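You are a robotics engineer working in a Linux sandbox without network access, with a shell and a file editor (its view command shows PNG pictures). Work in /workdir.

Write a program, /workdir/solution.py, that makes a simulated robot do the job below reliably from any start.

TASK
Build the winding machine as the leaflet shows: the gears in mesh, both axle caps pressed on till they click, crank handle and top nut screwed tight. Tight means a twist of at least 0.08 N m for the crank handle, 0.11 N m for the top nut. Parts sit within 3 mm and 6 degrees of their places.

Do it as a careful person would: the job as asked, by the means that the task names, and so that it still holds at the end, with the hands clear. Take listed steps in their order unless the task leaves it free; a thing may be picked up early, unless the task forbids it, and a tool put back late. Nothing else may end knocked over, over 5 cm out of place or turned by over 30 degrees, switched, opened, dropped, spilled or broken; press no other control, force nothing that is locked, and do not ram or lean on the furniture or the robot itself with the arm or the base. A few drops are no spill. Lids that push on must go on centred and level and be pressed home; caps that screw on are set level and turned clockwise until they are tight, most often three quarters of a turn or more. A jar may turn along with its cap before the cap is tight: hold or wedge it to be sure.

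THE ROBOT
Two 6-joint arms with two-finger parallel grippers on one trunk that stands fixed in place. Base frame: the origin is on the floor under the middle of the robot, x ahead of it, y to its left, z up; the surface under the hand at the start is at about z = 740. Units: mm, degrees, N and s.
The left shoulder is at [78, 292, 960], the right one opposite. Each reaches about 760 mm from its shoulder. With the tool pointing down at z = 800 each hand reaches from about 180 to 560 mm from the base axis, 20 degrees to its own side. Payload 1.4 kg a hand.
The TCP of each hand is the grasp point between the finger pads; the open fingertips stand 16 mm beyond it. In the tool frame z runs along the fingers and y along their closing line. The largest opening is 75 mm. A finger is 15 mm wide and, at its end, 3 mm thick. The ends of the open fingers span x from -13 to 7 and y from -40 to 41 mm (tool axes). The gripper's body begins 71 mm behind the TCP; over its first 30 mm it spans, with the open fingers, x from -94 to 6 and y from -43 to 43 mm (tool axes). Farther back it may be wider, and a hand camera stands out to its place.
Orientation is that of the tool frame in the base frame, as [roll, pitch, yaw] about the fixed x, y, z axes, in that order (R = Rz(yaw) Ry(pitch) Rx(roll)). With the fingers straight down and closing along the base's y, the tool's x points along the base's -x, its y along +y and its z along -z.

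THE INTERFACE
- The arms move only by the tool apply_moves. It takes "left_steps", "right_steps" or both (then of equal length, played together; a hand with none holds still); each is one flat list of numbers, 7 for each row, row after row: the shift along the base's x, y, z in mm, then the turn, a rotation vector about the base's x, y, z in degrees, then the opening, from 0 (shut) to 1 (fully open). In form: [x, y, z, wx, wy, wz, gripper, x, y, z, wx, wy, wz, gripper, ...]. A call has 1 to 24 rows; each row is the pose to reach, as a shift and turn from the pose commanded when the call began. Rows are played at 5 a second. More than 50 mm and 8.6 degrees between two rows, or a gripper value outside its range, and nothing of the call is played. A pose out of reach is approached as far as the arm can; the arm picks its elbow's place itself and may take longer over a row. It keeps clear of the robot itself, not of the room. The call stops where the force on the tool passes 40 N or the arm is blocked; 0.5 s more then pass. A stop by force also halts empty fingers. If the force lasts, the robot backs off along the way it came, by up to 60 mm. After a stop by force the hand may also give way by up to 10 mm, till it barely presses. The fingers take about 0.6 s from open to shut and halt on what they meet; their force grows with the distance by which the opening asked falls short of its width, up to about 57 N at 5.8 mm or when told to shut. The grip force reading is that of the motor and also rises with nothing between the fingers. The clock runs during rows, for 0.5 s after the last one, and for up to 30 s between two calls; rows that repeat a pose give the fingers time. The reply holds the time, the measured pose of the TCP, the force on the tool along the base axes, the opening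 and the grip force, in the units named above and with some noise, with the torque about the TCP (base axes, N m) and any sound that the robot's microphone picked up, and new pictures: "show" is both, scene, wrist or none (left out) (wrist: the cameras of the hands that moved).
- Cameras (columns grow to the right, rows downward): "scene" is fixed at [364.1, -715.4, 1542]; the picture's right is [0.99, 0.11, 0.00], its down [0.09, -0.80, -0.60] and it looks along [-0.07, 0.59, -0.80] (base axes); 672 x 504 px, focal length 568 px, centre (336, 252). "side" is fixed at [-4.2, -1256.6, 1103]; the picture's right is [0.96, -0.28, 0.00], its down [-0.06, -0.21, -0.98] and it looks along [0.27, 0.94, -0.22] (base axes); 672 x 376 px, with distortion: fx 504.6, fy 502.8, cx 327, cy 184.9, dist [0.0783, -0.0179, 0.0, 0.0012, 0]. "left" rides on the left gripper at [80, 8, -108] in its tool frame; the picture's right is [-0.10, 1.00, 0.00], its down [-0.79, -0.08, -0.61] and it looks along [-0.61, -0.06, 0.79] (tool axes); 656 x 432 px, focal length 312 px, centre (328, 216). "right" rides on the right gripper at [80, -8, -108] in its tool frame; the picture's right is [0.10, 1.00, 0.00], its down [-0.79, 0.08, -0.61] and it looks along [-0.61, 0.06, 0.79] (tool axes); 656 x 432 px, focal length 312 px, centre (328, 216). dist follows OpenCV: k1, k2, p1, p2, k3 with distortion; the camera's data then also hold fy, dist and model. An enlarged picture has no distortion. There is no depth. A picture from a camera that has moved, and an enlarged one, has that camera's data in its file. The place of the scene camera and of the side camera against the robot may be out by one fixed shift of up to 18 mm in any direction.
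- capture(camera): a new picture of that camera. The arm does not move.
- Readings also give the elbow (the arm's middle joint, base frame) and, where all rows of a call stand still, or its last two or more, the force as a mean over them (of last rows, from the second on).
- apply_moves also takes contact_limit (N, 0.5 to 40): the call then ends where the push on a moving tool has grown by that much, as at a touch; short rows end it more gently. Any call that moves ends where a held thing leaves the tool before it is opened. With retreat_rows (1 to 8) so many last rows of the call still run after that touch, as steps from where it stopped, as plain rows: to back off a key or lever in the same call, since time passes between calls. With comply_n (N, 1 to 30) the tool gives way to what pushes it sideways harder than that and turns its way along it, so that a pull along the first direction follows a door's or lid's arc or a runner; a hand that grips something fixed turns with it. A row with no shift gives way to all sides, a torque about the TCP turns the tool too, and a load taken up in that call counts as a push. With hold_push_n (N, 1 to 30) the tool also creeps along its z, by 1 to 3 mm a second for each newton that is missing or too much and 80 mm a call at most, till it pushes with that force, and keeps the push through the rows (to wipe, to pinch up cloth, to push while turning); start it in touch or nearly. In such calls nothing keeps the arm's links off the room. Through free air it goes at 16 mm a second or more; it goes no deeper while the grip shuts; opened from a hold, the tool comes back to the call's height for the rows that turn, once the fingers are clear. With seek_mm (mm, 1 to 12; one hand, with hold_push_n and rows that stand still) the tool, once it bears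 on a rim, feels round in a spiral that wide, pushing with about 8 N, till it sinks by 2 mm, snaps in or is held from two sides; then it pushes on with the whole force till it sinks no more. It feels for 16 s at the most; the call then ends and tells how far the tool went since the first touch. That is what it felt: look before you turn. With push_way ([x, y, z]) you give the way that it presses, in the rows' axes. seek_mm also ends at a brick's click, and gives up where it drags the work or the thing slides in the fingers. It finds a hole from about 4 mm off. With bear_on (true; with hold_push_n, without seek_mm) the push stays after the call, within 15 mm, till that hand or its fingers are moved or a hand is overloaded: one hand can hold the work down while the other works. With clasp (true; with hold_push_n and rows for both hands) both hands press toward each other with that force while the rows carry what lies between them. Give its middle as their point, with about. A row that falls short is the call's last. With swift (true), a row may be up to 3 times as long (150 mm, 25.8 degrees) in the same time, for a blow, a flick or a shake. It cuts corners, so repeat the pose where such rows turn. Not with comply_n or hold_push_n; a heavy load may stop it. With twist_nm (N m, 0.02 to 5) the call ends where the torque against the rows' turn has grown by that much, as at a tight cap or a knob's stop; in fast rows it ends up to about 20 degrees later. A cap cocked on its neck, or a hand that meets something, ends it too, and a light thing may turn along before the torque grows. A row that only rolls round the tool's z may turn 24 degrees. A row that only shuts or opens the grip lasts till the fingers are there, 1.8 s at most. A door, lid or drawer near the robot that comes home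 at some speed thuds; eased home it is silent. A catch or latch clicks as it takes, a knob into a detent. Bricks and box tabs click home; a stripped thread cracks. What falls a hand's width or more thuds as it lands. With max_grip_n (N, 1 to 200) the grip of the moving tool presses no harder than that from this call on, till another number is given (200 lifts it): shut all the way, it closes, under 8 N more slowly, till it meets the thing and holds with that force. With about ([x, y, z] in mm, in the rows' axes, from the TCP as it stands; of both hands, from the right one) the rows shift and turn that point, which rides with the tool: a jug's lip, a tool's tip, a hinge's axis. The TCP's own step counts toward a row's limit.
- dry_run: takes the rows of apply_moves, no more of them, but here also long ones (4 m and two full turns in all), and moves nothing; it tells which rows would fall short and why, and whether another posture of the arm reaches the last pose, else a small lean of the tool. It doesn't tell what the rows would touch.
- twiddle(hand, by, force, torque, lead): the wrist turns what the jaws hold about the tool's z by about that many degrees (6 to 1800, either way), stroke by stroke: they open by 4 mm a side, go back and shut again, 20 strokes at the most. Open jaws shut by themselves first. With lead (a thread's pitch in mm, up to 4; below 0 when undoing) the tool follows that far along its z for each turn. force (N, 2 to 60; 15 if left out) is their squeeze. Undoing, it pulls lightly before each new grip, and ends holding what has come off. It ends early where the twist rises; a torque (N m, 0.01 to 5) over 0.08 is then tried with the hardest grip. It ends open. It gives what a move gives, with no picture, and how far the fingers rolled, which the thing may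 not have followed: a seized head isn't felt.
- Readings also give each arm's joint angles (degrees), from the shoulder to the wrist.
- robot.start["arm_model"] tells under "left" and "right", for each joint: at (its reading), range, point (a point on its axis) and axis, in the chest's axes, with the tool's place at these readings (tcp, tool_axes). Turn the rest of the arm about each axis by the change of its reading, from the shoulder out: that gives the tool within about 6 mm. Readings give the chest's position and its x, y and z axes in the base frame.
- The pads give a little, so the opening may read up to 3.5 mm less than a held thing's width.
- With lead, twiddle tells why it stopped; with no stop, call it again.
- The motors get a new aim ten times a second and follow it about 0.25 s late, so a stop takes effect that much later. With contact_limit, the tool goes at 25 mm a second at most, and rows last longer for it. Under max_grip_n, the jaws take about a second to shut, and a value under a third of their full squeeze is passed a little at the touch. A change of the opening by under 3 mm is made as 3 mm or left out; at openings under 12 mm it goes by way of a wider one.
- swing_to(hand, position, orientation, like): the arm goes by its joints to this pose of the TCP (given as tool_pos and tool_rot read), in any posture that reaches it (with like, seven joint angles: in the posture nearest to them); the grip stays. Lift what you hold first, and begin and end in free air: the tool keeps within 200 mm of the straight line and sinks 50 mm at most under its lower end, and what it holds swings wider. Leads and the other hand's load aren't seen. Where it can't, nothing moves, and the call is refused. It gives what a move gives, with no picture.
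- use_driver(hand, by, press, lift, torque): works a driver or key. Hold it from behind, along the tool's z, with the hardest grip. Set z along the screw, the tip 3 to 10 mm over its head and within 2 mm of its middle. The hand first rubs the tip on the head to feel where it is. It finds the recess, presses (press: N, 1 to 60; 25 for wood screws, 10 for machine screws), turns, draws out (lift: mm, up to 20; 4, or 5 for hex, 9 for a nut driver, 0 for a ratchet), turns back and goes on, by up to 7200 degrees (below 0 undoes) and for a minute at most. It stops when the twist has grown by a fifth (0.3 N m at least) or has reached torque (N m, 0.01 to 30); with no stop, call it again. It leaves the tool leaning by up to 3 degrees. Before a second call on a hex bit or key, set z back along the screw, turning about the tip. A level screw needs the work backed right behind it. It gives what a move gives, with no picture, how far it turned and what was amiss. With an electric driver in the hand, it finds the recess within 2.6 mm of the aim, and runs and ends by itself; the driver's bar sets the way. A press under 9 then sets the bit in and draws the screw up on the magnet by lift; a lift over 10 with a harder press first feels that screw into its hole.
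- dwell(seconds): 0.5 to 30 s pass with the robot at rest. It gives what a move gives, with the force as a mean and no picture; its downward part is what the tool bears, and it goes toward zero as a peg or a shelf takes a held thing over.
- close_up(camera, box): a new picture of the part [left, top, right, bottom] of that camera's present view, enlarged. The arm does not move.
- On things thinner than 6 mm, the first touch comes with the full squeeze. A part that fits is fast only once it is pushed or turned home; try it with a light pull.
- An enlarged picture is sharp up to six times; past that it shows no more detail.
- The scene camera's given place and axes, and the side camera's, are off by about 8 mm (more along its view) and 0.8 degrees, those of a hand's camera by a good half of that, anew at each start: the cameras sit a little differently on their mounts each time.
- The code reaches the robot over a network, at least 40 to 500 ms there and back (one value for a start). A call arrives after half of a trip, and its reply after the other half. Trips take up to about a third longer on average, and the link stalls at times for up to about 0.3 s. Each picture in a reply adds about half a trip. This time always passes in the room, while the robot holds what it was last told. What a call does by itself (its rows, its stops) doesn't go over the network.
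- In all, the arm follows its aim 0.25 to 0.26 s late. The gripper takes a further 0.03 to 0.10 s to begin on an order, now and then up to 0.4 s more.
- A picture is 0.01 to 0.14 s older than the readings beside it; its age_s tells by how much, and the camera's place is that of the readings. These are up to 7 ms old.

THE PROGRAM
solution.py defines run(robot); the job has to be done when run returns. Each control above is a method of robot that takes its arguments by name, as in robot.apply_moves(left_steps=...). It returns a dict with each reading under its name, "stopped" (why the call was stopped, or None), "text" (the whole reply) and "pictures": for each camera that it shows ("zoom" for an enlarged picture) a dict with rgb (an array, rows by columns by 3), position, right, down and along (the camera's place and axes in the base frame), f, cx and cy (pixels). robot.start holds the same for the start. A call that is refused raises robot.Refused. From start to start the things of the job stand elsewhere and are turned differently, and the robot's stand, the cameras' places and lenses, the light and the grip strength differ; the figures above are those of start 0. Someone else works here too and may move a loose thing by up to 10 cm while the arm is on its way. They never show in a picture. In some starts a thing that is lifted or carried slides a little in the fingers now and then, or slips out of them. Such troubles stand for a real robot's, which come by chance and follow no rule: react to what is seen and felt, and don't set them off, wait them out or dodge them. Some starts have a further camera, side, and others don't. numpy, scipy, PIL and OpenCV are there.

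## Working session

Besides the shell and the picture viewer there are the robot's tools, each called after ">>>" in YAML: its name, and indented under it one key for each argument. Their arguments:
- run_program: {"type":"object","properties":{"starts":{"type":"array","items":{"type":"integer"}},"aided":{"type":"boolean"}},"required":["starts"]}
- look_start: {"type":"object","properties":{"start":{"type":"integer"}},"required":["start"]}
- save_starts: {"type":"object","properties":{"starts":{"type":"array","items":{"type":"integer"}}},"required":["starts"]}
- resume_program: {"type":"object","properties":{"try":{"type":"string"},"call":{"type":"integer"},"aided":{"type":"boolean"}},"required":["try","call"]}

Start 0 reads:
time_s: 0.0
left_tool_pos: [285.0, 175.3, 991.3]
left_tool_rot: [-179.2, 0.2, 179.6]
left_force: [0.1, -0.4, 0.2]
left_wrist_torque: [-0.03, -0.04, 0.02]
left_finger_gap: 74.9
left_grasp_force: 0.1
left_joint angles: [24.6, 4.9, 0.0, 96.9, 77.7, 89.4, 24.2]
left_elbow: [99.1, 282.0, 1222.9]
right_tool_pos: [305.7, -130.2, 1012.5]
right_tool_rot: [179.3, 0.0, -179.0]
right_force: [-0.1, -0.7, 0.1]
right_wrist_torque: [-0.02, -0.01, -0.03]
right_finger_gap: 74.9
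right_grasp_force: 0.1
right_joint angles: [30.2, 14.4, 0.0, 81.0, 84.4, 89.4, 29.2]
right_elbow: [134.0, -256.9, 1216.2]
chest position: [0.1, -0.1, 959.9]
chest axes: [[1.0, 0.0, 0.0], [0.0, 1.0, 0.0], [0.0, 0.0, 1.0]]
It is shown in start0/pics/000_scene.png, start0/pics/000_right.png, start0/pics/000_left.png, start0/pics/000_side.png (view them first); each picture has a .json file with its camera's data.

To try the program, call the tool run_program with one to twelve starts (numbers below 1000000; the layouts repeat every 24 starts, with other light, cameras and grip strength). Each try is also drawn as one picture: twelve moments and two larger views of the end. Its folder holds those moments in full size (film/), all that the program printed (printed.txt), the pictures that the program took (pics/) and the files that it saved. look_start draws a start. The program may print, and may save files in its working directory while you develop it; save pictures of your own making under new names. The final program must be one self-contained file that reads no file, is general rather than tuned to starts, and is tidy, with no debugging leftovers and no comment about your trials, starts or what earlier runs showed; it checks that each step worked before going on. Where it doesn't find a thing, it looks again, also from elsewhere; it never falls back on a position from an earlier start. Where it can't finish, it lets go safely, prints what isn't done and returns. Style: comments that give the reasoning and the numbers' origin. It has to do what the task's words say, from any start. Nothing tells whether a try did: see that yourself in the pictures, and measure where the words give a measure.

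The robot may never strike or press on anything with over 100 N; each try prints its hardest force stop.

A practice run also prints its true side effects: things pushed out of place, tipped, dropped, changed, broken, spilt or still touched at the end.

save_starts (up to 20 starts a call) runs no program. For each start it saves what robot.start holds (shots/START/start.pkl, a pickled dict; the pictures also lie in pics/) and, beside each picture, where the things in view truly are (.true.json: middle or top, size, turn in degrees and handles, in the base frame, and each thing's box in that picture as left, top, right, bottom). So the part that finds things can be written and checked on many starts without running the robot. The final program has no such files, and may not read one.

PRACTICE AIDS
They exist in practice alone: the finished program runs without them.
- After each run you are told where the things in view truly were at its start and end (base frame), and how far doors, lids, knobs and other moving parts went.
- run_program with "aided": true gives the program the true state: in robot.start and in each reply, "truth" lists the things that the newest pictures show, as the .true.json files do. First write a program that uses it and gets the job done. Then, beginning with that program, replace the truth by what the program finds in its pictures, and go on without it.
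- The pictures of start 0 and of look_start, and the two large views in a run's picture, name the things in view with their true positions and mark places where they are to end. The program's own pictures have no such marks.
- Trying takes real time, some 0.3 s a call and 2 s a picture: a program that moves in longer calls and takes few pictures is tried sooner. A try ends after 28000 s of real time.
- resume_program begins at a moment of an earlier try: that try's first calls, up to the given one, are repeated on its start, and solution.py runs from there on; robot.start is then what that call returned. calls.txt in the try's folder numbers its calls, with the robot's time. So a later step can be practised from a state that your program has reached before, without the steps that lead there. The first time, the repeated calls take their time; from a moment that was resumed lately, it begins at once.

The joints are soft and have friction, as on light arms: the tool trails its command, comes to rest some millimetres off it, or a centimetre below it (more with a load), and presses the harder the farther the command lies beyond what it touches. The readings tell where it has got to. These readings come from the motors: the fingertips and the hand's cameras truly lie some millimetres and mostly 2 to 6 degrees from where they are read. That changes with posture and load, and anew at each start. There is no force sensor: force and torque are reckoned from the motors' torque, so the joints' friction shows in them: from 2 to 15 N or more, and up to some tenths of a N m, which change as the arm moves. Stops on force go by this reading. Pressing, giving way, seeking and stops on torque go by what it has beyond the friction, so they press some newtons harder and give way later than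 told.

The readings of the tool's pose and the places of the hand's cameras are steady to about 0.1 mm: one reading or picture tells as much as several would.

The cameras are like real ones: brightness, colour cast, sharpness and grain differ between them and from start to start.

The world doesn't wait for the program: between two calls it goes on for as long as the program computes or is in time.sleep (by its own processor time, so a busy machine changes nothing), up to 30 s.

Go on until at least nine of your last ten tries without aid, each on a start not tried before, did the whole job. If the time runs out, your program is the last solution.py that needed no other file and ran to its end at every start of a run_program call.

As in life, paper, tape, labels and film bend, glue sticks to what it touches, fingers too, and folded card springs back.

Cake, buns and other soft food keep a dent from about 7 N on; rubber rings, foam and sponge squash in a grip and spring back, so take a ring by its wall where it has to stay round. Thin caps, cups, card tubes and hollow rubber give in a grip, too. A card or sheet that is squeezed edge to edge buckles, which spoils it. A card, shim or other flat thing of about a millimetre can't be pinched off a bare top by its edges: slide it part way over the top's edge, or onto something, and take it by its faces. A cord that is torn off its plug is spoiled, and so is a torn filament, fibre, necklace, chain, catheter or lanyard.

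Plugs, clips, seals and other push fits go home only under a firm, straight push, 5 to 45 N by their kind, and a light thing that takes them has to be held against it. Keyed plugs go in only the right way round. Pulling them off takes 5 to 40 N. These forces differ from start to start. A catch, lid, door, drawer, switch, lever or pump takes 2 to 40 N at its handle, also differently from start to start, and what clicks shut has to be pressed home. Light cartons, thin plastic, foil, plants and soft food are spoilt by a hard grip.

```bash
cd /workdir; ls -laR . | head -50; cat start0/pics/*.json; nproc; free -g; python3 -V; pip list 2>/dev/null
```

```text
.:
total 16
drwxr-xr-x  4 agent agent 4096 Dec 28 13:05 .
drwxr-xr-x 22 root  root  4096 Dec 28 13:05 ..
drwxr-xr-x  2 agent agent 4096 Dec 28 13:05 pics
drwxr-xr-x  3 agent agent 4096 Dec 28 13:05 start0

./pics:
total 8
drwxr-xr-x 2 agent agent 4096 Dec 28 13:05 .
drwxr-xr-x 4 agent agent 4096 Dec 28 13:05 ..

./start0:
total 12
drwxr-xr-x 3 agent agent 4096 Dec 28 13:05 .
drwxr-xr-x 4 agent agent 4096 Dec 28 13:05 ..
drwxr-xr-x 2 agent agent 4096 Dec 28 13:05 pics

./start0/pics:
total 1684
drwxr-xr-x 2 agent agent   4096 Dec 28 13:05 .
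drwxr-xr-x 3 agent agent   4096 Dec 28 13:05 ..
-rw-r--r-- 1 agent agent    198 Jan  1  1970 000_left.json
-rw-r--r-- 1 agent agent 382237 Jan  1  1970 000_left.png
-rw-r--r-- 1 agent agent    195 Jan  1  1970 000_right.json
-rw-r--r-- 1 agent agent 395933 Jan  1  1970 000_right.png
-rw-r--r-- 1 agent agent    195 Jan  1  1970 000_scene.json
-rw-r--r-- 1 agent agent 512406 Jan  1  1970 000_scene.png
-rw-r--r-- 1 agent agent    271 Jan  1  1970 000_side.json
-rw-r--r-- 1 agent agent 398272 Jan  1  1970 000_side.png
{"position": [205.6, 185.0, 1099.3], "right": [0.1053, 0.9944, -0.0135], "down": [0.7852, -0.0748, 0.6147], "along": [0.6102, -0.0753, -0.7887], "f": 311.6, "cx": 328.0, "cy": 216.0, "age_s": 0.025}{"position": [226.4, -141.3, 1121.3], "right": [-0.114, 0.9934, 0.012], "down": [0.7866, 0.0829, 0.6118], "along": [0.6068, 0.0791, -0.7909], "f": 311.6, "cx": 328.0, "cy": 216.0, "age_s": 0.043}{"position": [364.1, -715.4, 1542.0], "right": [0.9938, 0.1113, 0.0], "down": [0.0891, -0.7961, -0.5986], "along": [-0.0666, 0.5949, -0.801], "f": 567.6, "cx": 336.0, "cy": 252.0, "age_s": 0.113}{"position": [-4.2, -1256.6, 1103.0], "right": [0.9604, -0.2788, 0.0], "down": [-0.0612, -0.2109, -0.9756], "along": [0.272, 0.9369, -0.2196], "f": 504.6, "cx": 327.0, "cy": 184.9, "fy": 502.8, "dist": [0.0783, -0.0179, 0.0, 0.0012, 0], "model": "radial", "age_s": 0.063}2
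               total        used        free      shared  buff/cache   available
Mem:               3           0           3           0           0           3
Swap:              0           0           0
Python 3.13.15
```

View /workdir/start0/pics/000_scene.png

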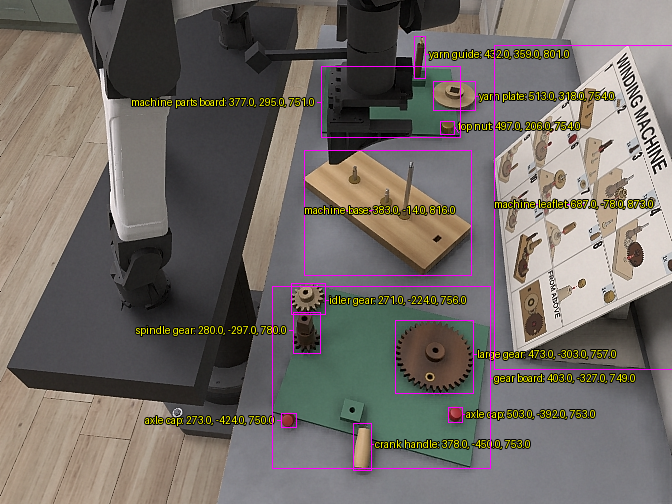

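View /workdir/start0/pics/000_right.png

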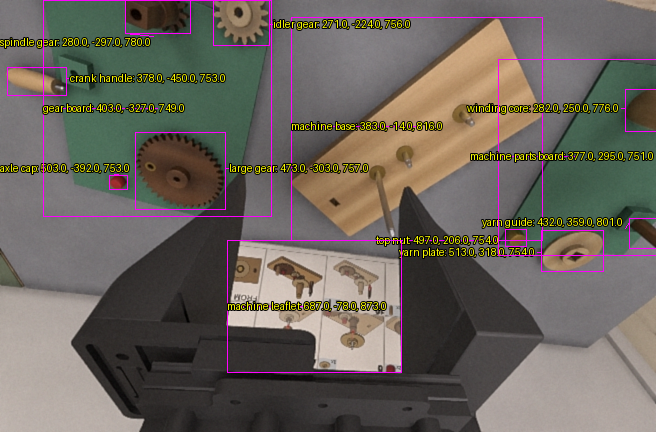

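View /workdir/start0/pics/000_left.png

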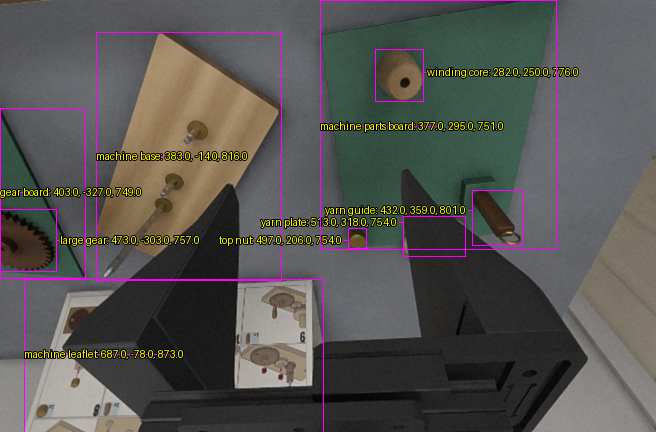

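View /workdir/start0/pics/000_side.png

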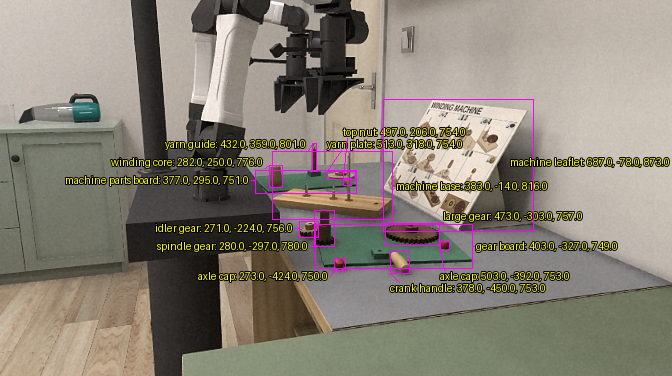

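>>> save_starts:
  starts: [0,1,2,3,4,5,6,7,8,9,10,11,12,13,14,15,16,17,18,19]

```text
shots/0: start.pkl, pics/000_scene.true.json, pics/000_right.true.json, pics/000_left.true.json, pics/000_side.true.json
shots/1: start.pkl, pics/000_scene.true.json, pics/000_right.true.json, pics/000_left.true.json, pics/000_side.true.json
shots/2: start.pkl, pics/000_scene.true.json, pics/000_right.true.json, pics/000_left.true.json, pics/000_side.true.json
shots/3: start.pkl, pics/000_scene.true.json, pics/000_right.true.json, pics/000_left.true.json, pics/000_side.true.json
shots/4: start.pkl, pics/000_scene.true.json, pics/000_right.true.json, pics/000_left.true.json, pics/000_side.true.json
shots/5: start.pkl, pics/000_scene.true.json, pics/000_right.true.json, pics/000_left.true.json, pics/000_side.true.json
shots/6: start.pkl, pics/000_scene.true.json, pics/000_right.true.json, pics/000_left.true.json, pics/000_side.true.json
shots/7: start.pkl, pics/000_scene.true.json, pics/000_right.true.json, pics/000_left.true.json, pics/000_side.true.json
shots/8: start.pkl, pics/000_scene.true.json, pics/000_right.true.json, pics/000_left.true.json, pics/000_side.true.json
shots/9: start.pkl, pics/000_scene.true.json, pics/000_right.true.json, pics/000_left.true.json, pics/000_side.true.json
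shots/10: start.pkl, pics/000_scene.true.json, pics/000_right.true.json, pics/000_left.true.json, pics/000_side.true.json
shots/11: start.pkl, pics/000_scene.true.json, pics/000_right.true.json, pics/000_left.true.json, pics/000_side.true.json
shots/12: start.pkl, pics/000_scene.true.json, pics/000_right.true.json, pics/000_left.true.json, pics/000_side.true.json
shots/13: start.pkl, pics/000_scene.true.json, pics/000_right.true.json, pics/000_left.true.json, pics/000_side.true.json
shots/14: start.pkl, pics/000_scene.true.json, pics/000_right.true.json, pics/000_left.true.json, pics/000_side.true.json
shots/15: start.pkl, pics/000_scene.true.json, pics/000_right.true.json, pics/000_left.true.json, pics/000_side.true.json
shots/16: start.pkl, pics/000_scene.true.json, pics/000_right.true.json, pics/000_left.true.json, pics/000_side.true.json
shots/17: start.pkl, pics/000_scene.true.json, pics/000_right.true.json, pics/000_left.true.json, pics/000_side.true.json
shots/18: start.pkl, pics/000_scene.true.json, pics/000_right.true.json, pics/000_left.true.json, pics/000_side.true.json
shots/19: start.pkl, pics/000_scene.true.json, pics/000_right.true.json, pics/000_left.true.json, pics/000_side.true.json
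```

```bash
cd /workdir; python3 -c "
import numpy, scipy, PIL, cv2; print(numpy.__version__, scipy.__version__, PIL.__version__, cv2.__version__)"
python3 -c "import matplotlib; print(matplotlib.__version__)"; python3 -c "import torch"; python3 -c "import sklearn"; python3 -c "import numba"; which gcc g++ cc
cat > solution.py <<'E'
import numpy as np, pickle
def run(robot):
    s=robot.start
    print({k:v for k,v in s.items() if k not in('pictures',)})
    for cam,box in [('scene',[490,40,672,200]),('scene',[490,130,672,270]),('scene',[490,220,672,360]),('scene',[490,40,672,360]),('side',[380,95,540,235]),('scene',[300,140,480,280]),('scene',[260,270,500,480])]:
        r=robot.close_up(camera=cam,box=box)
        print(r['text'])
        print({k:(v.shape if hasattr(v,'shape') else v) for k,v in r['pictures']['zoom'].items()})
E
```

```text
2.3.5 1.16.1 12.3.0 4.12.0Traceback (most recent call last):
  File "<string>", line 1, in <module>
    import matplotlib; print(matplotlib.__version__)
    ^^^^^^^^^^^^^^^^^
ModuleNotFoundError: No module named 'matplotlib'
Traceback (most recent call last):
  File "<string>", line 1, in <module>
    import torch
ModuleNotFoundError: No module named 'torch'
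Traceback (most recent call last):
  File "<string>", line 1, in <module>
    import sklearn
ModuleNotFoundError: No module named 'sklearn'
Traceback (most recent call last):
  File "<string>", line 1, in <module>
    import numba
ModuleNotFoundError: No module named 'numba'
which: no gcc in (/usr/local/sbin:/usr/local/bin:/usr/sbin:/usr/bin:/sbin:/bin)
which: no g++ in (/usr/local/sbin:/usr/local/bin:/usr/sbin:/usr/bin:/sbin:/bin)
which: no cc in (/usr/local/sbin:/usr/local/bin:/usr/sbin:/usr/bin:/sbin:/bin)
```

>>> run_program:
  starts: [0]
  aided: true

```text
start 0: the program ran to its end; ended at 2 s after 7 calls; force stops 0; side effects: none; picture: runs/002_start0/film.png
truly, at the start (base frame, mm): machine base middle [383.0, -14.0, 816.0], turned 141.0 degrees; large gear middle [473.0, -303.0, 757.0], turned -100.0 degrees; idler gear middle [271.0, -224.0, 756.0], turned -34.0 degrees; spindle gear middle [280.0, -297.0, 780.0], turned 169.0 degrees; yarn plate middle [513.0, 318.0, 754.0], turned -14.0 degrees; winding core middle [282.0, 250.0, 776.0], turned -97.0 degrees; yarn guide middle [432.0, 359.0, 801.0], turned 4.0 degrees; axle cap middle [273.0, -424.0, 750.0], turned 75.0 degrees; axle cap middle [503.0, -392.0, 753.0], turned -118.0 degrees; crank handle middle [378.0, -450.0, 753.0], turned -178.0 degrees; top nut middle [497.0, 206.0, 754.0], turned -161.0 degrees; machine parts board middle [377.0, 295.0, 751.0], turned -86.0 degrees; gear board middle [403.0, -327.0, 749.0], turned -100.0 degrees; machine leaflet middle [687.0, -78.0, 873.0], turned -89.0 degrees
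truly, at the end (base frame, mm): machine base middle [383.0, -14.0, 816.0], turned 141.0 degrees; large gear middle [473.0, -303.0, 757.0], turned -100.0 degrees; idler gear middle [271.0, -224.0, 756.0], turned -34.0 degrees; spindle gear middle [280.0, -297.0, 780.0], turned 169.0 degrees; yarn plate middle [513.0, 318.0, 754.0], turned -14.0 degrees; winding core middle [282.0, 250.0, 776.0], turned -97.0 degrees; yarn guide middle [432.0, 359.0, 801.0], turned 4.0 degrees; axle cap middle [273.0, -424.0, 750.0], turned 75.0 degrees; axle cap middle [503.0, -392.0, 753.0], turned -118.0 degrees; crank handle middle [378.0, -450.0, 753.0], turned -178.0 degrees; top nut middle [497.0, 206.0, 754.0], turned -161.0 degrees; machine parts board middle [377.0, 295.0, 751.0], turned -86.0 degrees; gear board middle [403.0, -327.0, 749.0], turned -100.0 degrees; machine leaflet middle [687.0, -78.0, 873.0], turned -89.0 degrees
2, 291.7, 0.0], [78.2, 291.7, 0.0], [98.7, 282.3, 263.0], [327.9, 177.3, 271.7], [364.4, 160.7, 198.1], [328.6, 176.6, 162.4]], 'axis': [[0.0, 0.0, -1.0], [0.4162, 0.9093, 0.0], [0.0, 0.0, 0.0], [0.4162, 0.9093, 0.0], [0.4162, 0.9093, 0.0], [0.9092, -0.4162, 0.0083], [-0.0029, 0.0136, 0.9999]], 'slides': [False, False, False, False, False, False, False], 'tcp': [285.0, 175.2, 31.3], 'tool_axes': [[-1.0, 0.0076, -0.003], [0.0076, 0.9999, -0.0136], [0.0029, -0.0136, -0.9999]]}, 'right': {'at': [30.21, 14.36, 0.0, 80.95, 84.37, 89.38, 29.23], 'range': [[-148.0, 173.0], [-88.0, 118.0], [0.0, 0.0], [2.0, 175.0], [-88.0, 88.0], [2.0, 178.0], [-118.0, 118.0]], 'point': [[60.0, -300.0, -40.9], [77.3, -289.9, 0.0], [77.3, -289.9, 0.0], [133.9, -257.0, 255.8], [349.5, -131.5, 292.8], [384.0, -111.4, 219.0], [349.8, -130.8, 183.5]], 'axis': [[0.0, 0.0, 1.0],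 [-0.5031, 0.8642, 0.0], [0.0, 0.0, 0.0], [-0.5031, 0.8642, 0.0], [-0.5031, 0.8642, 0.0], [-0.8642, -0.5031, -0.0055], [-0.0007, 0.0122, -0.9999]], 'slides': [False, False, False, False, False, False, False], 'tcp': [305.7, -130.0, 52.6], 'tool_axes': [[-0.9999, -0.017, 0.0005], [-0.017, 0.9998, 0.0122], [-0.0007, 0.0122, -0.9999]]}}}
3.15 times; it has an f, cx and cy of its own
{'position': (3,), 'right': (3,), 'down': (3,), 'along': (3,), 'f': 1787.8, 'cx': -386.4, 'cy': 667.8, 'age_s': 0.119, 'rgb': (504, 672, 3)}
3.60 times; it has an f, cx and cy of its own
{'position': (3,), 'right': (3,), 'down': (3,), 'along': (3,), 'f': 2043.2, 'cx': -537.6, 'cy': 439.2, 'age_s': 0.112, 'rgb': (504, 672, 3)}
3.60 times; it has an f, cx and cy of its own
{'position': (3,), 'right': (3,), 'down': (3,), 'along': (3,), 'f': 2043.2, 'cx': -537.6, 'cy': 115.2, 'age_s': 0.074, 'rgb': (504, 672, 3)}
1.57 times; it has an f, cx and cy of its own
{'position': (3,), 'right': (3,), 'down': (3,), 'along': (3,), 'f': 893.9, 'cx': 142.8, 'cy': 333.9, 'age_s': 0.114, 'rgb': (504, 672, 3)}
2.70 times; it has an f, cx and cy of its own
{'position': (3,), 'right': (3,), 'down': (3,), 'along': (3,), 'f': 1360.0, 'cx': -18.2, 'cy': 242.2, 'age_s': 0.123, 'rgb': (378, 672, 3)}
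3.60 times; it has an f, cx and cy of its own
{'position': (3,), 'right': (3,), 'down': (3,), 'along': (3,), 'f': 2043.2, 'cx': 141.6, 'cy': 403.2, 'age_s': 0.109, 'rgb': (504, 672, 3)}
2.40 times; it has an f, cx and cy of its own
{'position': (3,), 'right': (3,), 'down': (3,), 'along': (3,), 'f': 1362.2, 'cx': 230.4, 'cy': -43.2, 'age_s': 0.082, 'rgb': (504, 672, 3)}
```

```bash
cd /workdir; ls -R runs | head -60; cat runs/002_start0/printed.txt | head -c 7000; echo; cat runs/002_start0/calls.txt; cat shots/0/pics/000_scene.true.json
```

```text
runs:
002_start0

runs/002_start0:
calls.txt
film
film.png
pics
printed.txt
solution.py

runs/002_start0/film:
00_0s.png
01_0s.png
02_0s.png
03_0s.png
04_0s.png
05_0s.png
06_2s.png
07_2s.png
08_2s.png
09_2s.png
10_2s.png
11_2s.png

runs/002_start0/pics:
000_left.json
000_left.png
000_right.json
000_right.png
000_scene.json
000_scene.png
000_side.json
000_side.png
001_zoom.json
001_zoom.png
002_zoom.json
002_zoom.png
003_zoom.json
003_zoom.png
004_zoom.json
004_zoom.png
005_zoom.json
005_zoom.png
006_zoom.json
006_zoom.png
007_zoom.json
007_zoom.png
{'stopped': None, 'text': 'time_s: 0.0\nleft_tool_pos: [285.0, 175.3, 991.3]\nleft_tool_rot: [-179.2, 0.2, 179.6]\nleft_force: [0.1, -0.4, 0.2]\nleft_wrist_torque: [-0.03, -0.04, 0.02]\nleft_finger_gap: 74.9\nleft_grasp_force: 0.1\nleft_joint angles: [24.6, 4.9, 0.0, 96.9, 77.7, 89.4, 24.2]\nleft_elbow: [99.1, 282.0, 1222.9]\nright_tool_pos: [305.7, -130.2, 1012.5]\nright_tool_rot: [179.3, 0.0, -179.0]\nright_force: [-0.1, -0.7, 0.1]\nright_wrist_torque: [-0.02, -0.01, -0.03]\nright_finger_gap: 74.9\nright_grasp_force: 0.1\nright_joint angles: [30.2, 14.4, 0.0, 81.0, 84.4, 89.4, 29.2]\nright_elbow: [134.0, -256.9, 1216.2]\nchest position: [0.1, -0.1, 959.9]\nchest axes: [[1.0, 0.0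, 0.0], [0.0, 1.0, 0.0], [0.0, 0.0, 1.0]]', 'time_s': 0.0, 'left_tool_pos': [285.0, 175.3, 991.3], 'left_tool_rot': [-179.2, 0.2, 179.6], 'left_force': [0.1, -0.4, 0.2], 'left_wrist_torque': [-0.03, -0.04, 0.02], 'left_finger_gap': 74.9, 'left_grasp_force': 0.1, 'left_joint angles': [24.6, 4.9, 0.0, 96.9, 77.7, 89.4, 24.2], 'left_elbow': [99.1, 282.0, 1222.9], 'right_tool_pos': [305.7, -130.2, 1012.5], 'right_tool_rot': [179.3, 0.0, -179.0], 'right_force': [-0.1, -0.7, 0.1], 'right_wrist_torque': [-0.02, -0.01, -0.03], 'right_finger_gap': 74.9, 'right_grasp_force': 0.1, 'right_joint angles': [30.2, 14.4, 0.0, 81.0, 84.4, 89.4, 29.2], 'right_elbow': [134.0, -256.9, 1216.2], 'chest position': [0.1, -0.1, 959.9], 'chest axes': [[1.0, 0.0, 0.0], [0.0, 1.0, 0.0], [0.0, 0.0, 1.0]], 'truth': [{'name': 'machine base', 'centre': [383.0, -14.0, 816.0], 'size': [290.0, 130.0, 151.0], 'yaw': 141.0, 'tilt': 0, 'foot_top_z': [740.0, 891.0]}, {'name': 'large gear', 'centre': [473.0, -303.0, 757.0], 'size': [114.0, 114.0, 22.0], 'yaw': -100.0, 'tilt': 0, 'foot_top_z': [746.0, 768.0]}, {'name': 'idler gear', 'centre': [271.0, -224.0, 756.0], 'size': [54.0, 54.0, 22.0], 'yaw': -34.0, 'tilt': 11, 'foot_top_z': [738.0, 773.0]}, {'name': 'spindle gear', 'centre': [280.0, -297.0, 780.0], 'size': [42.0, 42.0, 68.0], 'yaw': 169.0, 'tilt': 0, 'foot_top_z': [746.0, 814.0]}, {'name': 'yarn plate', 'centre': [513.0, 318.0, 754.0], 'size': [90.0, 90.0, 16.0], 'yaw': -14.0, 'tilt': 0, 'foot_top_z': [746.0, 762.0]}, {'name': 'winding core', 'centre': [282.0, 250.0, 776.0], 'size': [39.0, 39.0, 60.0], 'yaw': -97.0, 'tilt': 0, 'foot_top_z': [746.0, 806.0]}, {'name': 'yarn guide', 'centre': [432.0, 359.0, 801.0], 'size': [14.0, 23.0, 109.0], 'yaw': 4.0, 'tilt': 0, 'foot_top_z': [747.0, 856.0]}, {'name':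 'axle cap', 'centre': [273.0, -424.0, 750.0], 'size': [18.0, 18.0, 14.0], 'yaw': 75.0, 'tilt': 28, 'foot_top_z': [739.0, 761.0]}, {'name': 'axle cap', 'centre': [503.0, -392.0, 753.0], 'size': [18.0, 18.0, 14.0], 'yaw': -118.0, 'tilt': 0, 'foot_top_z': [746.0, 760.0]}, {'name': 'crank handle', 'centre': [378.0, -450.0, 753.0], 'size': [21.0, 21.0, 60.0], 'yaw': -178.0, 'tilt': 98, 'foot_top_z': [735.0, 770.0]}, {'name': 'top nut', 'centre': [497.0, 206.0, 754.0], 'size': [26.0, 26.0, 17.0], 'yaw': -161.0, 'tilt': 0, 'foot_top_z': [746.0, 763.0]}, {'name': 'machine parts board', 'centre': [377.0, 295.0, 751.0], 'size': [220.0, 280.0, 22.0], 'yaw': -86.0, 'tilt': 0, 'foot_top_z': [740.0, 762.0]}, {'name': 'gear board', 'centre': [403.0, -327.0, 749.0], 'size': [220.0, 280.0, 18.0], 'yaw': -100.0, 'tilt': 0, 'foot_top_z': [740.0, 758.0]}, {'name': 'machine leaflet', 'centre': [687.0, -78.0, 873.0], 'size': [420.0, 193.0, 265.0], 'yaw': -89.0, 'tilt': 0, 'foot_top_z': [740.0, 1005.0]}], 'arm_model': {'left': {'at': [24.6, 4.9, 0.0, 96.88, 77.74, 89.36, 24.16], 'range': [[-148.0, 173.0], [-88.0, 118.0], [0.0, 0.0], [2.0, 175.0], [-88.0, 88.0], [2.0, 178.0], [-118.0, 118.0]], 'point': [[60.0, 300.0, -40.9], [78.2, 291.7, 0.0], [78.2, 291.7, 0.0], [98.7, 282.3, 263.0], [327.9, 177.3, 271.7], [364.4, 160.7, 198.1], [328.6, 176.6, 162.4]], 'axis': [[0.0, 0.0, -1.0], [0.4162, 0.9093, 0.0], [0.0, 0.0, 0.0], [0.4162, 0.9093, 0.0], [0.4162, 0.9093, 0.0], [0.9092, -0.4162, 0.0083], [-0.0029, 0.0136, 0.9999]], 'slides': [False, False, False, False, False, False, False], 'tcp': [285.0, 175.2, 31.3], 'tool_axes': [[-1.0, 0.0076, -0.003], [0.0076, 0.9999, -0.0136], [0.0029, -0.0136, -0.9999]]}, 'right': {'at': [30.21, 14.36, 0.0, 80.95, 84.37, 89.38, 29.23], 'range': [[-148.0, 173.0], [-88.0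, 118.0], [0.0, 0.0], [2.0, 175.0], [-88.0, 88.0], [2.0, 178.0], [-118.0, 118.0]], 'point': [[60.0, -300.0, -40.9], [77.3, -289.9, 0.0], [77.3, -289.9, 0.0], [133.9, -257.0, 255.8], [349.5, -131.5, 292.8], [384.0, -111.4, 219.0], [349.8, -130.8, 183.5]], 'axis': [[0.0, 0.0, 1.0], [-0.5031, 0.8642, 0.0], [0.0, 0.0, 0.0], [-0.5031, 0.8642, 0.0], [-0.5031, 0.8642, 0.0], [-0.8642, -0.5031, -0.0055], [-0.0007, 0.0122, -0.9999]], 'slides': [False, False, False, False, False, False, False], 'tcp': [305.7, -130.0, 52.6], 'tool_axes': [[-0.9999, -0.017, 0.0005], [-0.017, 0.9998, 0.0122], [-0.0007, 0.0122, -0.9999]]}}}
3.15 times; it has an f, cx and cy of its own
{'position': (3,), 'right': (3,), 'down': (3,), 'along': (3,), 'f': 1787.8, 'cx': -386.4, 'cy': 667.8, 'age_s': 0.119, 'rgb': (504, 672, 3)}
3.60 times; it has an f, cx and cy of its own
{'position': (3,), 'right': (3,), 'down': (3,), 'along': (3,), 'f': 2043.2, 'cx': -537.6, 'cy': 439.2, 'age_s': 0.112, 'rgb': (504, 672, 3)}
3.60 times; it has an f, cx and cy of its own
{'position': (3,), 'right': (3,), 'down': (3,), 'along': (3,), 'f': 2043.2, 'cx': -537.6, 'cy': 115.2, 'age_s': 0.074, 'rgb': (504, 672, 3)}
1.57 times; it has an f, cx and cy of its own
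{'position': (3,), 'right': (3,), 'down': (3,), 'along': (3,), 'f': 893.9, 'cx': 142.8, 'cy': 333.9, 'age_s': 0.114, 'rgb': (504, 672, 3)}
2.70 times; it has an f, cx and cy of its own
{'position': (3,), 'right': (3,), 'down': (3,), 'along': (3,), 'f': 1360.0, 'cx': -18.2, 'cy': 242.2, 'age_s': 0.123, 'rgb': (378, 672, 3)}
3.60 times; it has an f, cx and cy of its own
{'position': (3,), 'right': (3,), 'down': (3,), 'along': (3,), 'f': 2043.2, 'cx': 141.6, 'cy': 403.2, 'age_s': 0.109, 'rgb': (504, 672, 3)}
2.40 times; it has an f, cx and cy of its own
{'position': (3,), 'right': (3,), 'down': (3,), 'along': (3,), 'f': 1362.2, 'cx': 230.4, 'cy': -43.2, 'age_s': 0.082, 'rgb': (504, 672, 3)}

1 0.1 s close_up
2 0.4 s close_up
3 0.6 s close_up
4 0.9 s close_up
5 1.1 s close_up
6 1.4 s close_up
7 1.6 s close_up
{"time_s": 0.0, "things": [{"name": "machine base", "centre": [383.0, -14.0, 816.0], "size": [290.0, 130.0, 151.0], "yaw": 141.0, "tilt": 0, "foot_top_z": [740.0, 891.0], "box": [304, 150, 471, 275]}, {"name": "large gear", "centre": [473.0, -303.0, 757.0], "size": [114.0, 114.0, 22.0], "yaw": -100.0, "tilt": 0, "foot_top_z": [746.0, 768.0], "box": [395, 320, 473, 393]}, {"name": "idler gear", "centre": [271.0, -224.0, 756.0], "size": [54.0, 54.0, 22.0], "yaw": -34.0, "tilt": 11, "foot_top_z": [738.0, 773.0], "box": [291, 283, 325, 314]}, {"name": "spindle gear", "centre": [280.0, -297.0, 780.0], "size": [42.0, 42.0, 68.0], "yaw": 169.0, "tilt": 0, "foot_top_z": [746.0, 814.0], "box": [293, 312, 320, 353]}, {"name": "yarn plate", "centre": [513.0, 318.0, 754.0], "size": [90.0, 90.0, 16.0], "yaw": -14.0, "tilt": 0, "foot_top_z": [746.0, 762.0], "box": [433, 81, 475, 110]}, {"name": "winding core", "centre": [282.0, 250.0, 776.0], "size": [39.0, 39.0, 60.0], "yaw": -97.0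, "tilt": 0, "foot_top_z": [746.0, 806.0]}, {"name": "yarn guide", "centre": [432.0, 359.0, 801.0], "size": [14.0, 23.0, 109.0], "yaw": 4.0, "tilt": 0, "foot_top_z": [747.0, 856.0], "box": [414, 36, 425, 78]}, {"name": "axle cap", "centre": [273.0, -424.0, 750.0], "size": [18.0, 18.0, 14.0], "yaw": 75.0, "tilt": 28, "foot_top_z": [739.0, 761.0], "box": [281, 413, 296, 427]}, {"name": "axle cap", "centre": [503.0, -392.0, 753.0], "size": [18.0, 18.0, 14.0], "yaw": -118.0, "tilt": 0, "foot_top_z": [746.0, 760.0], "box": [448, 407, 462, 422]}, {"name": "crank handle", "centre": [378.0, -450.0, 753.0], "size": [21.0, 21.0, 60.0], "yaw": -178.0, "tilt": 98, "foot_top_z": [735.0, 770.0], "box": [353, 423, 371, 470]}, {"name": "top nut", "centre": [497.0, 206.0, 754.0], "size": [26.0, 26.0, 17.0], "yaw": -161.0, "tilt": 0, "foot_top_z": [746.0, 763.0], "box": [440, 121, 454, 134]}, {"name": "machine parts board", "centre": [377.0, 295.0, 751.0], "size": [220.0, 280.0, 22.0], "yaw": -86.0, "tilt": 0, "foot_top_z": [740.0, 762.0], "box": [321, 66, 460, 137]}, {"name": "gear board", "centre": [403.0, -327.0, 749.0], "size": [220.0, 280.0, 18.0], "yaw": -100.0, "tilt": 0, "foot_top_z": [740.0, 758.0], "box": [272, 286, 490, 468]}, {"name": "machine leaflet", "centre": [687.0, -78.0, 873.0], "size": [420.0, 193.0, 265.0], "yaw": -89.0, "tilt": 0, "foot_top_z": [740.0, 1005.0], "box": [494, 45, 672, 369]}]}
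```

View /workdir/runs/002_start0/film.png

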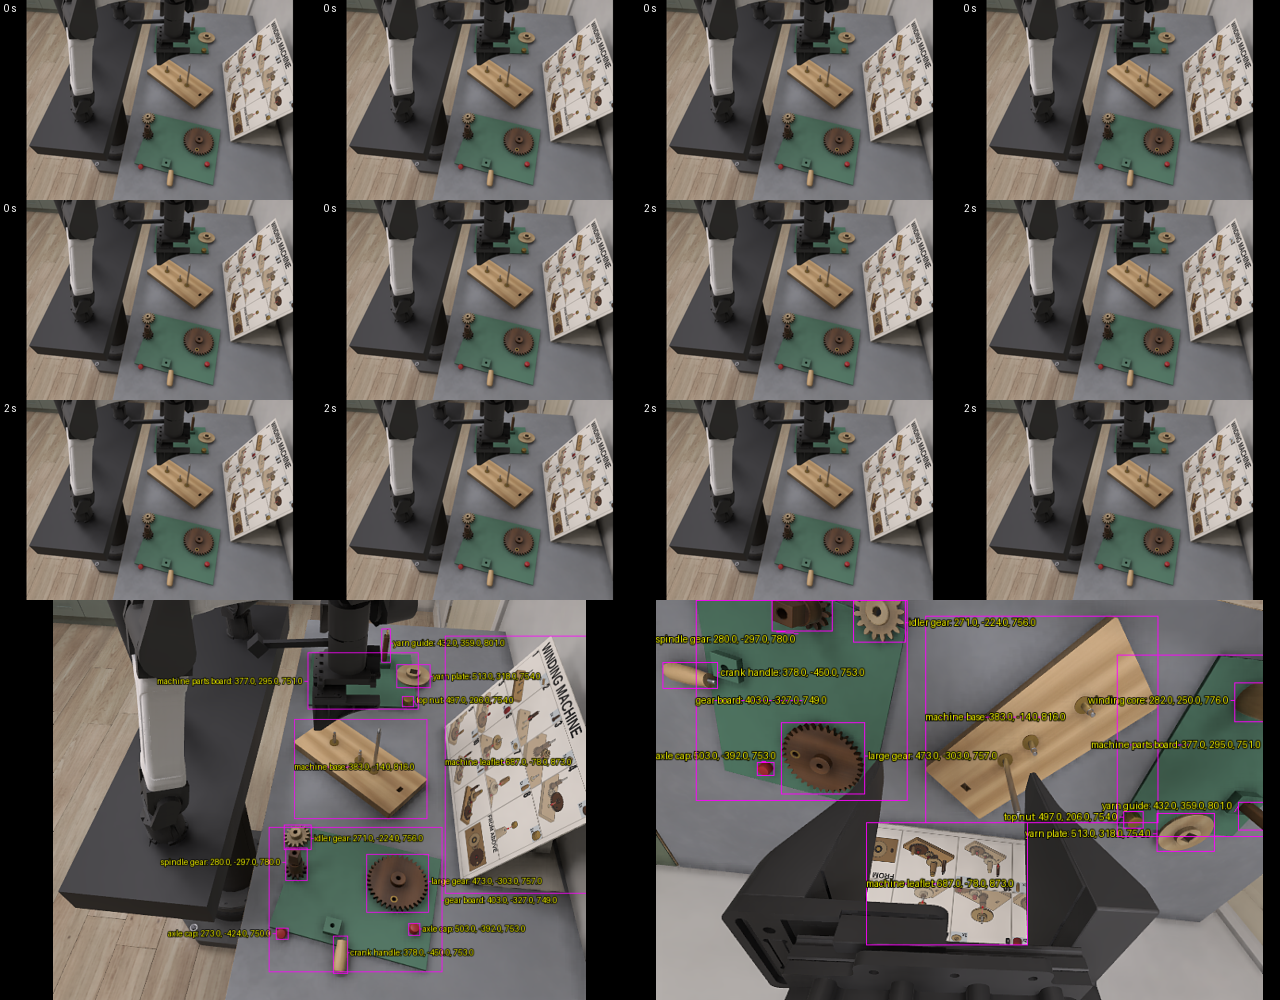

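```bash
cd /workdir; cat > summ.py <<'E'
import json,glob,sys
for s in range(24):
    T={}
    for cam in ['scene','right','left','side']:
        try: d=json.load(open(f'shots/{s}/pics/000_{cam}.true.json'))
        except: continue
        for t in d['things']:
            T[(t['name'],tuple(t['centre']))]=t
    if not T: continue
    print('---',s, len(glob.glob(f'shots/{s}/pics/*.png')))
    print('; '.join(f"{t['name'].replace('machine ','')} {[int(x) for x in t['centre']]} y{t['yaw']:.0f}"+(f" T{t['tilt']}" if t['tilt'] else '') for k,t in sorted(T.items())))
E
python3 summ.py
python3 - <<'E'
import cv2,numpy as np
for k in range(0,20,10):
  ims=[cv2.imread(f'/workdir/shots/{s}/pics/000_scene.png') for s in range(k,k+10)]
  print([i.shape for i in ims])
E
```

```text
--- 0 4
axle cap [273, -424, 750] y75 T28; axle cap [503, -392, 753] y-118; crank handle [378, -450, 753] y-178 T98; gear board [403, -327, 749] y-100; idler gear [271, -224, 756] y-34 T11; large gear [473, -303, 757] y-100; base [383, -14, 816] y141; leaflet [687, -78, 873] y-89; parts board [377, 295, 751] y-86; spindle gear [280, -297, 780] y169; top nut [497, 206, 754] y-161; winding core [282, 250, 776] y-97; yarn guide [432, 359, 801] y4; yarn plate [513, 318, 754] y-14
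--- 1 4
axle cap [364, -130, 747] y-92; axle cap [498, -265, 753] y-175; crank handle [359, -292, 750] y-162 T90; gear board [525, -227, 749] y-92; idler gear [471, -144, 757] y-126; large gear [622, -218, 757] y85; base [460, 65, 816] y131; parts board [495, 393, 751] y-94; spindle gear [407, -346, 778] y-17 T15; top nut [669, 468, 748] y-41; winding core [429, 456, 776] y70; yarn guide [559, 448, 801] y-4; yarn plate [541, 299, 754] y169
--- 2 4
axle cap [361, -261, 753] y67; axle cap [377, -366, 753] y149; crank handle [602, -317, 755] y171 T88; gear board [478, -345, 749] y-93; idler gear [345, -453, 756] y-36 T12; large gear [616, -447, 757] y8 T6; base [497, -49, 816] y-70; parts board [460, 300, 751] y-81; spindle gear [496, -259, 780] y-12; top nut [600, 365, 752] y-90 T21; winding core [321, 201, 774] y137 T14; yarn guide [510, 368, 801] y9; yarn plate [517, 214, 754] y28
--- 3 4
axle cap [356, -395, 753] y28; axle cap [570, -500, 747] y172; crank handle [525, -536, 749] y115 T88; gear board [433, -370, 749] y-91; idler gear [380, -279, 757] y-85; large gear [535, -384, 757] y-24; base [396, -107, 816] y-13; leaflet [690, -76, 873] y-91; parts board [416, 234, 751] y-92; spindle gear [282, -414, 778] y37 T16; top nut [565, 254, 752] y53 T22; winding core [564, 333, 774] y148 T15; yarn guide [478, 292, 801] y-2; yarn plate [475, 156, 754] y141
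--- 4 4
axle cap [366, -413, 753] y-14; axle cap [605, -387, 753] y118; crank handle [363, -300, 755] y-109 T88; gear board [466, -335, 749] y-90; idler gear [306, -352, 754] y164 T8; large gear [518, -289, 757] y89; base [430, -60, 816] y10; parts board [453, 309, 751] y-81; spindle gear [630, -257, 777] y-86 T9; top nut [314, 225, 751] y22 T18; winding core [535, 286, 776] y-112; yarn guide [502, 378, 801] y9; yarn plate [321, 386, 754] y76
--- 5 4
axle cap [292, -282, 753] y-166; axle cap [405, -284, 753] y-74; crank handle [258, -192, 755] y138 T88; gear board [376, -207, 749] y-94; idler gear [221, -275, 755] y142 T10; large gear [444, -193, 757] y100; base [357, 108, 816] y-7; leaflet [636, 70, 873] y-90; parts board [382, 397, 751] y-89; spindle gear [244, -121, 780] y23; top nut [299, 291, 754] y114; winding core [417, 358, 776] y25; yarn guide [441, 458, 801] y1; yarn plate [224, 412, 752] y-17 T6
--- 6 4
axle cap [426, -552, 747] y175; axle cap [566, -559, 747] y-73 T180; crank handle [429, -385, 755] y148 T88; gear board [459, -424, 749] y-89; idler gear [312, -357, 756] y165 T12; large gear [523, -387, 757] y-89; base [440, -132, 816] y62; parts board [466, 175, 751] y-90; spindle gear [344, -459, 780] y138; top nut [418, 194, 754] y-54; winding core [511, 301, 774] y-177 T12; yarn guide [526, 235, 801] y0; yarn plate [564, 129, 754] y-115
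--- 7 4
axle cap [388, -456, 753] y167; axle cap [493, -553, 750] y-26 T28; crank handle [390, -293, 749] y-115 T88; gear board [452, -434, 749] y-91; idler gear [306, -503, 756] y-33 T12; large gear [532, -392, 757] y73; base [436, -110, 816] y-99; parts board [460, 176, 751] y-90; spindle gear [335, -386, 780] y-49; top nut [453, 293, 752] y31 T25; winding core [303, 141, 773] y-83 T11; yarn guide [520, 236, 801] y0; yarn plate [599, 233, 754] y72
--- 8 4
axle cap [271, -336, 750] y118 T25; axle cap [567, -427, 750] y-132 T28; crank handle [241, -409, 749] y-180 T87; gear board [419, -362, 749] y-89; idler gear [338, -274, 757] y-14; large gear [476, -304, 757] y-35; base [395, -118, 816] y-9; leaflet [678, -62, 873] y-91; parts board [392, 215, 751] y-80; spindle gear [467, -486, 778] y-57 T13; top nut [260, 196, 754] y105; winding core [573, 281, 770] y117; yarn guide [441, 285, 801] y10; yarn plate [374, 187, 754] y-106
--- 9 4
axle cap [317, -552, 753] y-174; axle cap [555, -517, 753] y-112; crank handle [304, -389, 755] y91 T88; gear board [419, -443, 749] y-89; idler gear [261, -474, 755] y-160 T8; large gear [484, -384, 757] y27; base [390, -76, 816] y163; parts board [420, 183, 751] y-92; spindle gear [339, -323, 778] y140 T15; top nut [257, 265, 748] y82; winding core [367, 293, 776] y150; yarn guide [482, 241, 801] y-2; yarn plate [303, 170, 754] y59
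--- 10 4
axle cap [432, -351, 753] y162; axle cap [496, -504, 750] y28 T24; crank handle [678, -468, 755] y-70 T88; gear board [566, -385, 749] y-90; idler gear [423, -453, 756] y-78 T13; large gear [577, -271, 757] y91 T6; base [523, -115, 816] y-178; parts board [582, 235, 751] y-92; spindle gear [455, -293, 780] y-153; top nut [488, 120, 752] y-1 T22; winding core [533, 343, 776] y-126; yarn guide [644, 294, 801] y-2; yarn plate [717, 207, 754] y-165
--- 11 4
axle cap [259, -359, 747] y17; axle cap [552, -422, 753] y-130; crank handle [284, -322, 755] y-95 T87; gear board [424, -370, 749] y-89; idler gear [363, -347, 757] y-139; large gear [488, -333, 757] y-89; base [377, -55, 816] y-161; leaflet [699, -49, 873] y-90; parts board [391, 242, 751] y-109; spindle gear [339, -462, 780] y-27; top nut [386, 289, 754] y152; winding core [297, 255, 776] y97; yarn guide [467, 279, 801] y-19; yarn plate [406, 157, 754] y130
--- 12 4
axle cap [360, -272, 747] y146; axle cap [398, -175, 753] y-49; crank handle [690, -320, 749] y25 T88; gear board [522, -236, 749] y-88; idler gear [465, -211, 757] y10; large gear [601, -175, 757] y-17; base [501, 66, 816] y-160; parts board [503, 356, 751] y-108; spindle gear [415, -363, 778] y-28 T13; top nut [442, 273, 754] y-175; winding core [541, 474, 774] y-15 T13; yarn guide [578, 395, 801] y-18; yarn plate [557, 297, 754] y-108
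--- 13 4
axle cap [396, -436, 750] y167 T27; axle cap [440, -366, 753] y-93; crank handle [555, -417, 749] y165 T88; gear board [395, -318, 749] y-94; idler gear [275, -346, 757] y-11; large gear [478, -255, 757] y177; base [384, -54, 816] y-1; leaflet [659, -14, 873] y-89; parts board [400, 256, 751] y-92; spindle gear [266, -227, 780] y-68; top nut [267, 229, 754] y136; winding core [575, 349, 770] y-83; yarn guide [462, 314, 801] y-2; yarn plate [366, 186, 754] y-43
--- 14 4
axle cap [393, -325, 753] y177; axle cap [395, -394, 753] y-166; crank handle [625, -389, 750] y176 T90; gear board [477, -287, 749] y-90; idler gear [323, -345, 755] y164 T9; large gear [616, -287, 757] y-90; base [451, 16, 816] y-30; parts board [424, 320, 751] y-99; spindle gear [306, -175, 774] y-62; top nut [388, 422, 754] y-84; winding core [369, 331, 776] y89; yarn guide [493, 370, 801] y-9; yarn plate [583, 358, 753] y90 T6
--- 15 4
axle cap [436, -492, 747] y11; axle cap [590, -505, 747] y-32; crank handle [467, -521, 749] y53 T88; gear board [530, -373, 749] y-91; idler gear [396, -270, 757] y31; large gear [577, -290, 757] y-2; base [483, -14, 816] y-2; parts board [516, 218, 751] y-97; spindle gear [514, -404, 780] y-83; top nut [538, 336, 752] y-129 T20; winding core [672, 240, 774] y-14 T14; yarn guide [583, 271, 801] y-7; yarn plate [462, 174, 754] y-36
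--- 16 4
axle cap [548, -532, 753] y137; axle cap [617, -476, 747] y173; crank handle [586, -521, 755] y129 T88; gear board [452, -463, 749] y-83; idler gear [364, -411, 757] y156; large gear [524, -367, 757] y-157; base [401, -110, 816] y51; parts board [471, 175, 751] y-90; spindle gear [308, -528, 778] y169 T16; top nut [387, 262, 754] y-148; winding core [307, 184, 770] y-140; yarn guide [532, 235, 801] y0; yarn plate [429, 170, 754] y-63
--- 17 4
axle cap [207, -421, 747] y43; axle cap [365, -364, 753] y32; crank handle [185, -388, 749] y36 T87; gear board [369, -371, 749] y-89; idler gear [219, -287, 756] y175 T10; large gear [432, -276, 757] y-172; base [324, -83, 816] y-178; leaflet [649, -112, 873] y-90; parts board [369, 277, 751] y-85; spindle gear [468, -455, 780] y-44; top nut [471, 336, 754] y-85; winding core [416, 287, 776] y-94; yarn guide [424, 341, 801] y5; yarn plate [250, 193, 754] y-81
--- 18 4
axle cap [288, -246, 753] y-7; axle cap [576, -381, 747] y116; crank handle [251, -223, 752] y131 T97; gear board [407, -290, 749] y-90; idler gear [402, -251, 757] y-87; large gear [514, -283, 757] y-96; base [368, 36, 816] y-105; leaflet [689, 26, 873] y-90; parts board [405, 349, 751] y-82; spindle gear [275, -383, 780] y74; top nut [393, 414, 754] y-27; winding core [408, 303, 776] y-168; yarn guide [456, 417, 801] y8; yarn plate [500, 322, 754] y-85
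--- 19 4
axle cap [333, -475, 753] y70; axle cap [574, -372, 747] y-114; crank handle [224, -461, 749] y-140 T87; gear board [408, -384, 749] y-88; idler gear [301, -288, 757] y-94; large gear [456, -330, 757] y124; base [405, -28, 816] y-178; leaflet [683, -111, 873] y-89; parts board [400, 194, 751] y-86; spindle gear [295, -357, 780] y7; top nut [263, 235, 754] y22; winding core [256, 117, 775] y-2 T18; yarn guide [456, 258, 801] y4; yarn plate [391, 116, 754] y-92
[(504, 672, 3), (504, 672, 3), (504, 672, 3), (504, 672, 3), (504, 672, 3), (504, 672, 3), (504, 672, 3), (504, 672, 3), (504, 672, 3), (504, 672, 3)]
[(504, 672, 3), (504, 672, 3), (504, 672, 3), (504, 672, 3), (504, 672, 3), (504, 672, 3), (504, 672, 3), (504, 672, 3), (504, 672, 3), (504, 672, 3)]
```

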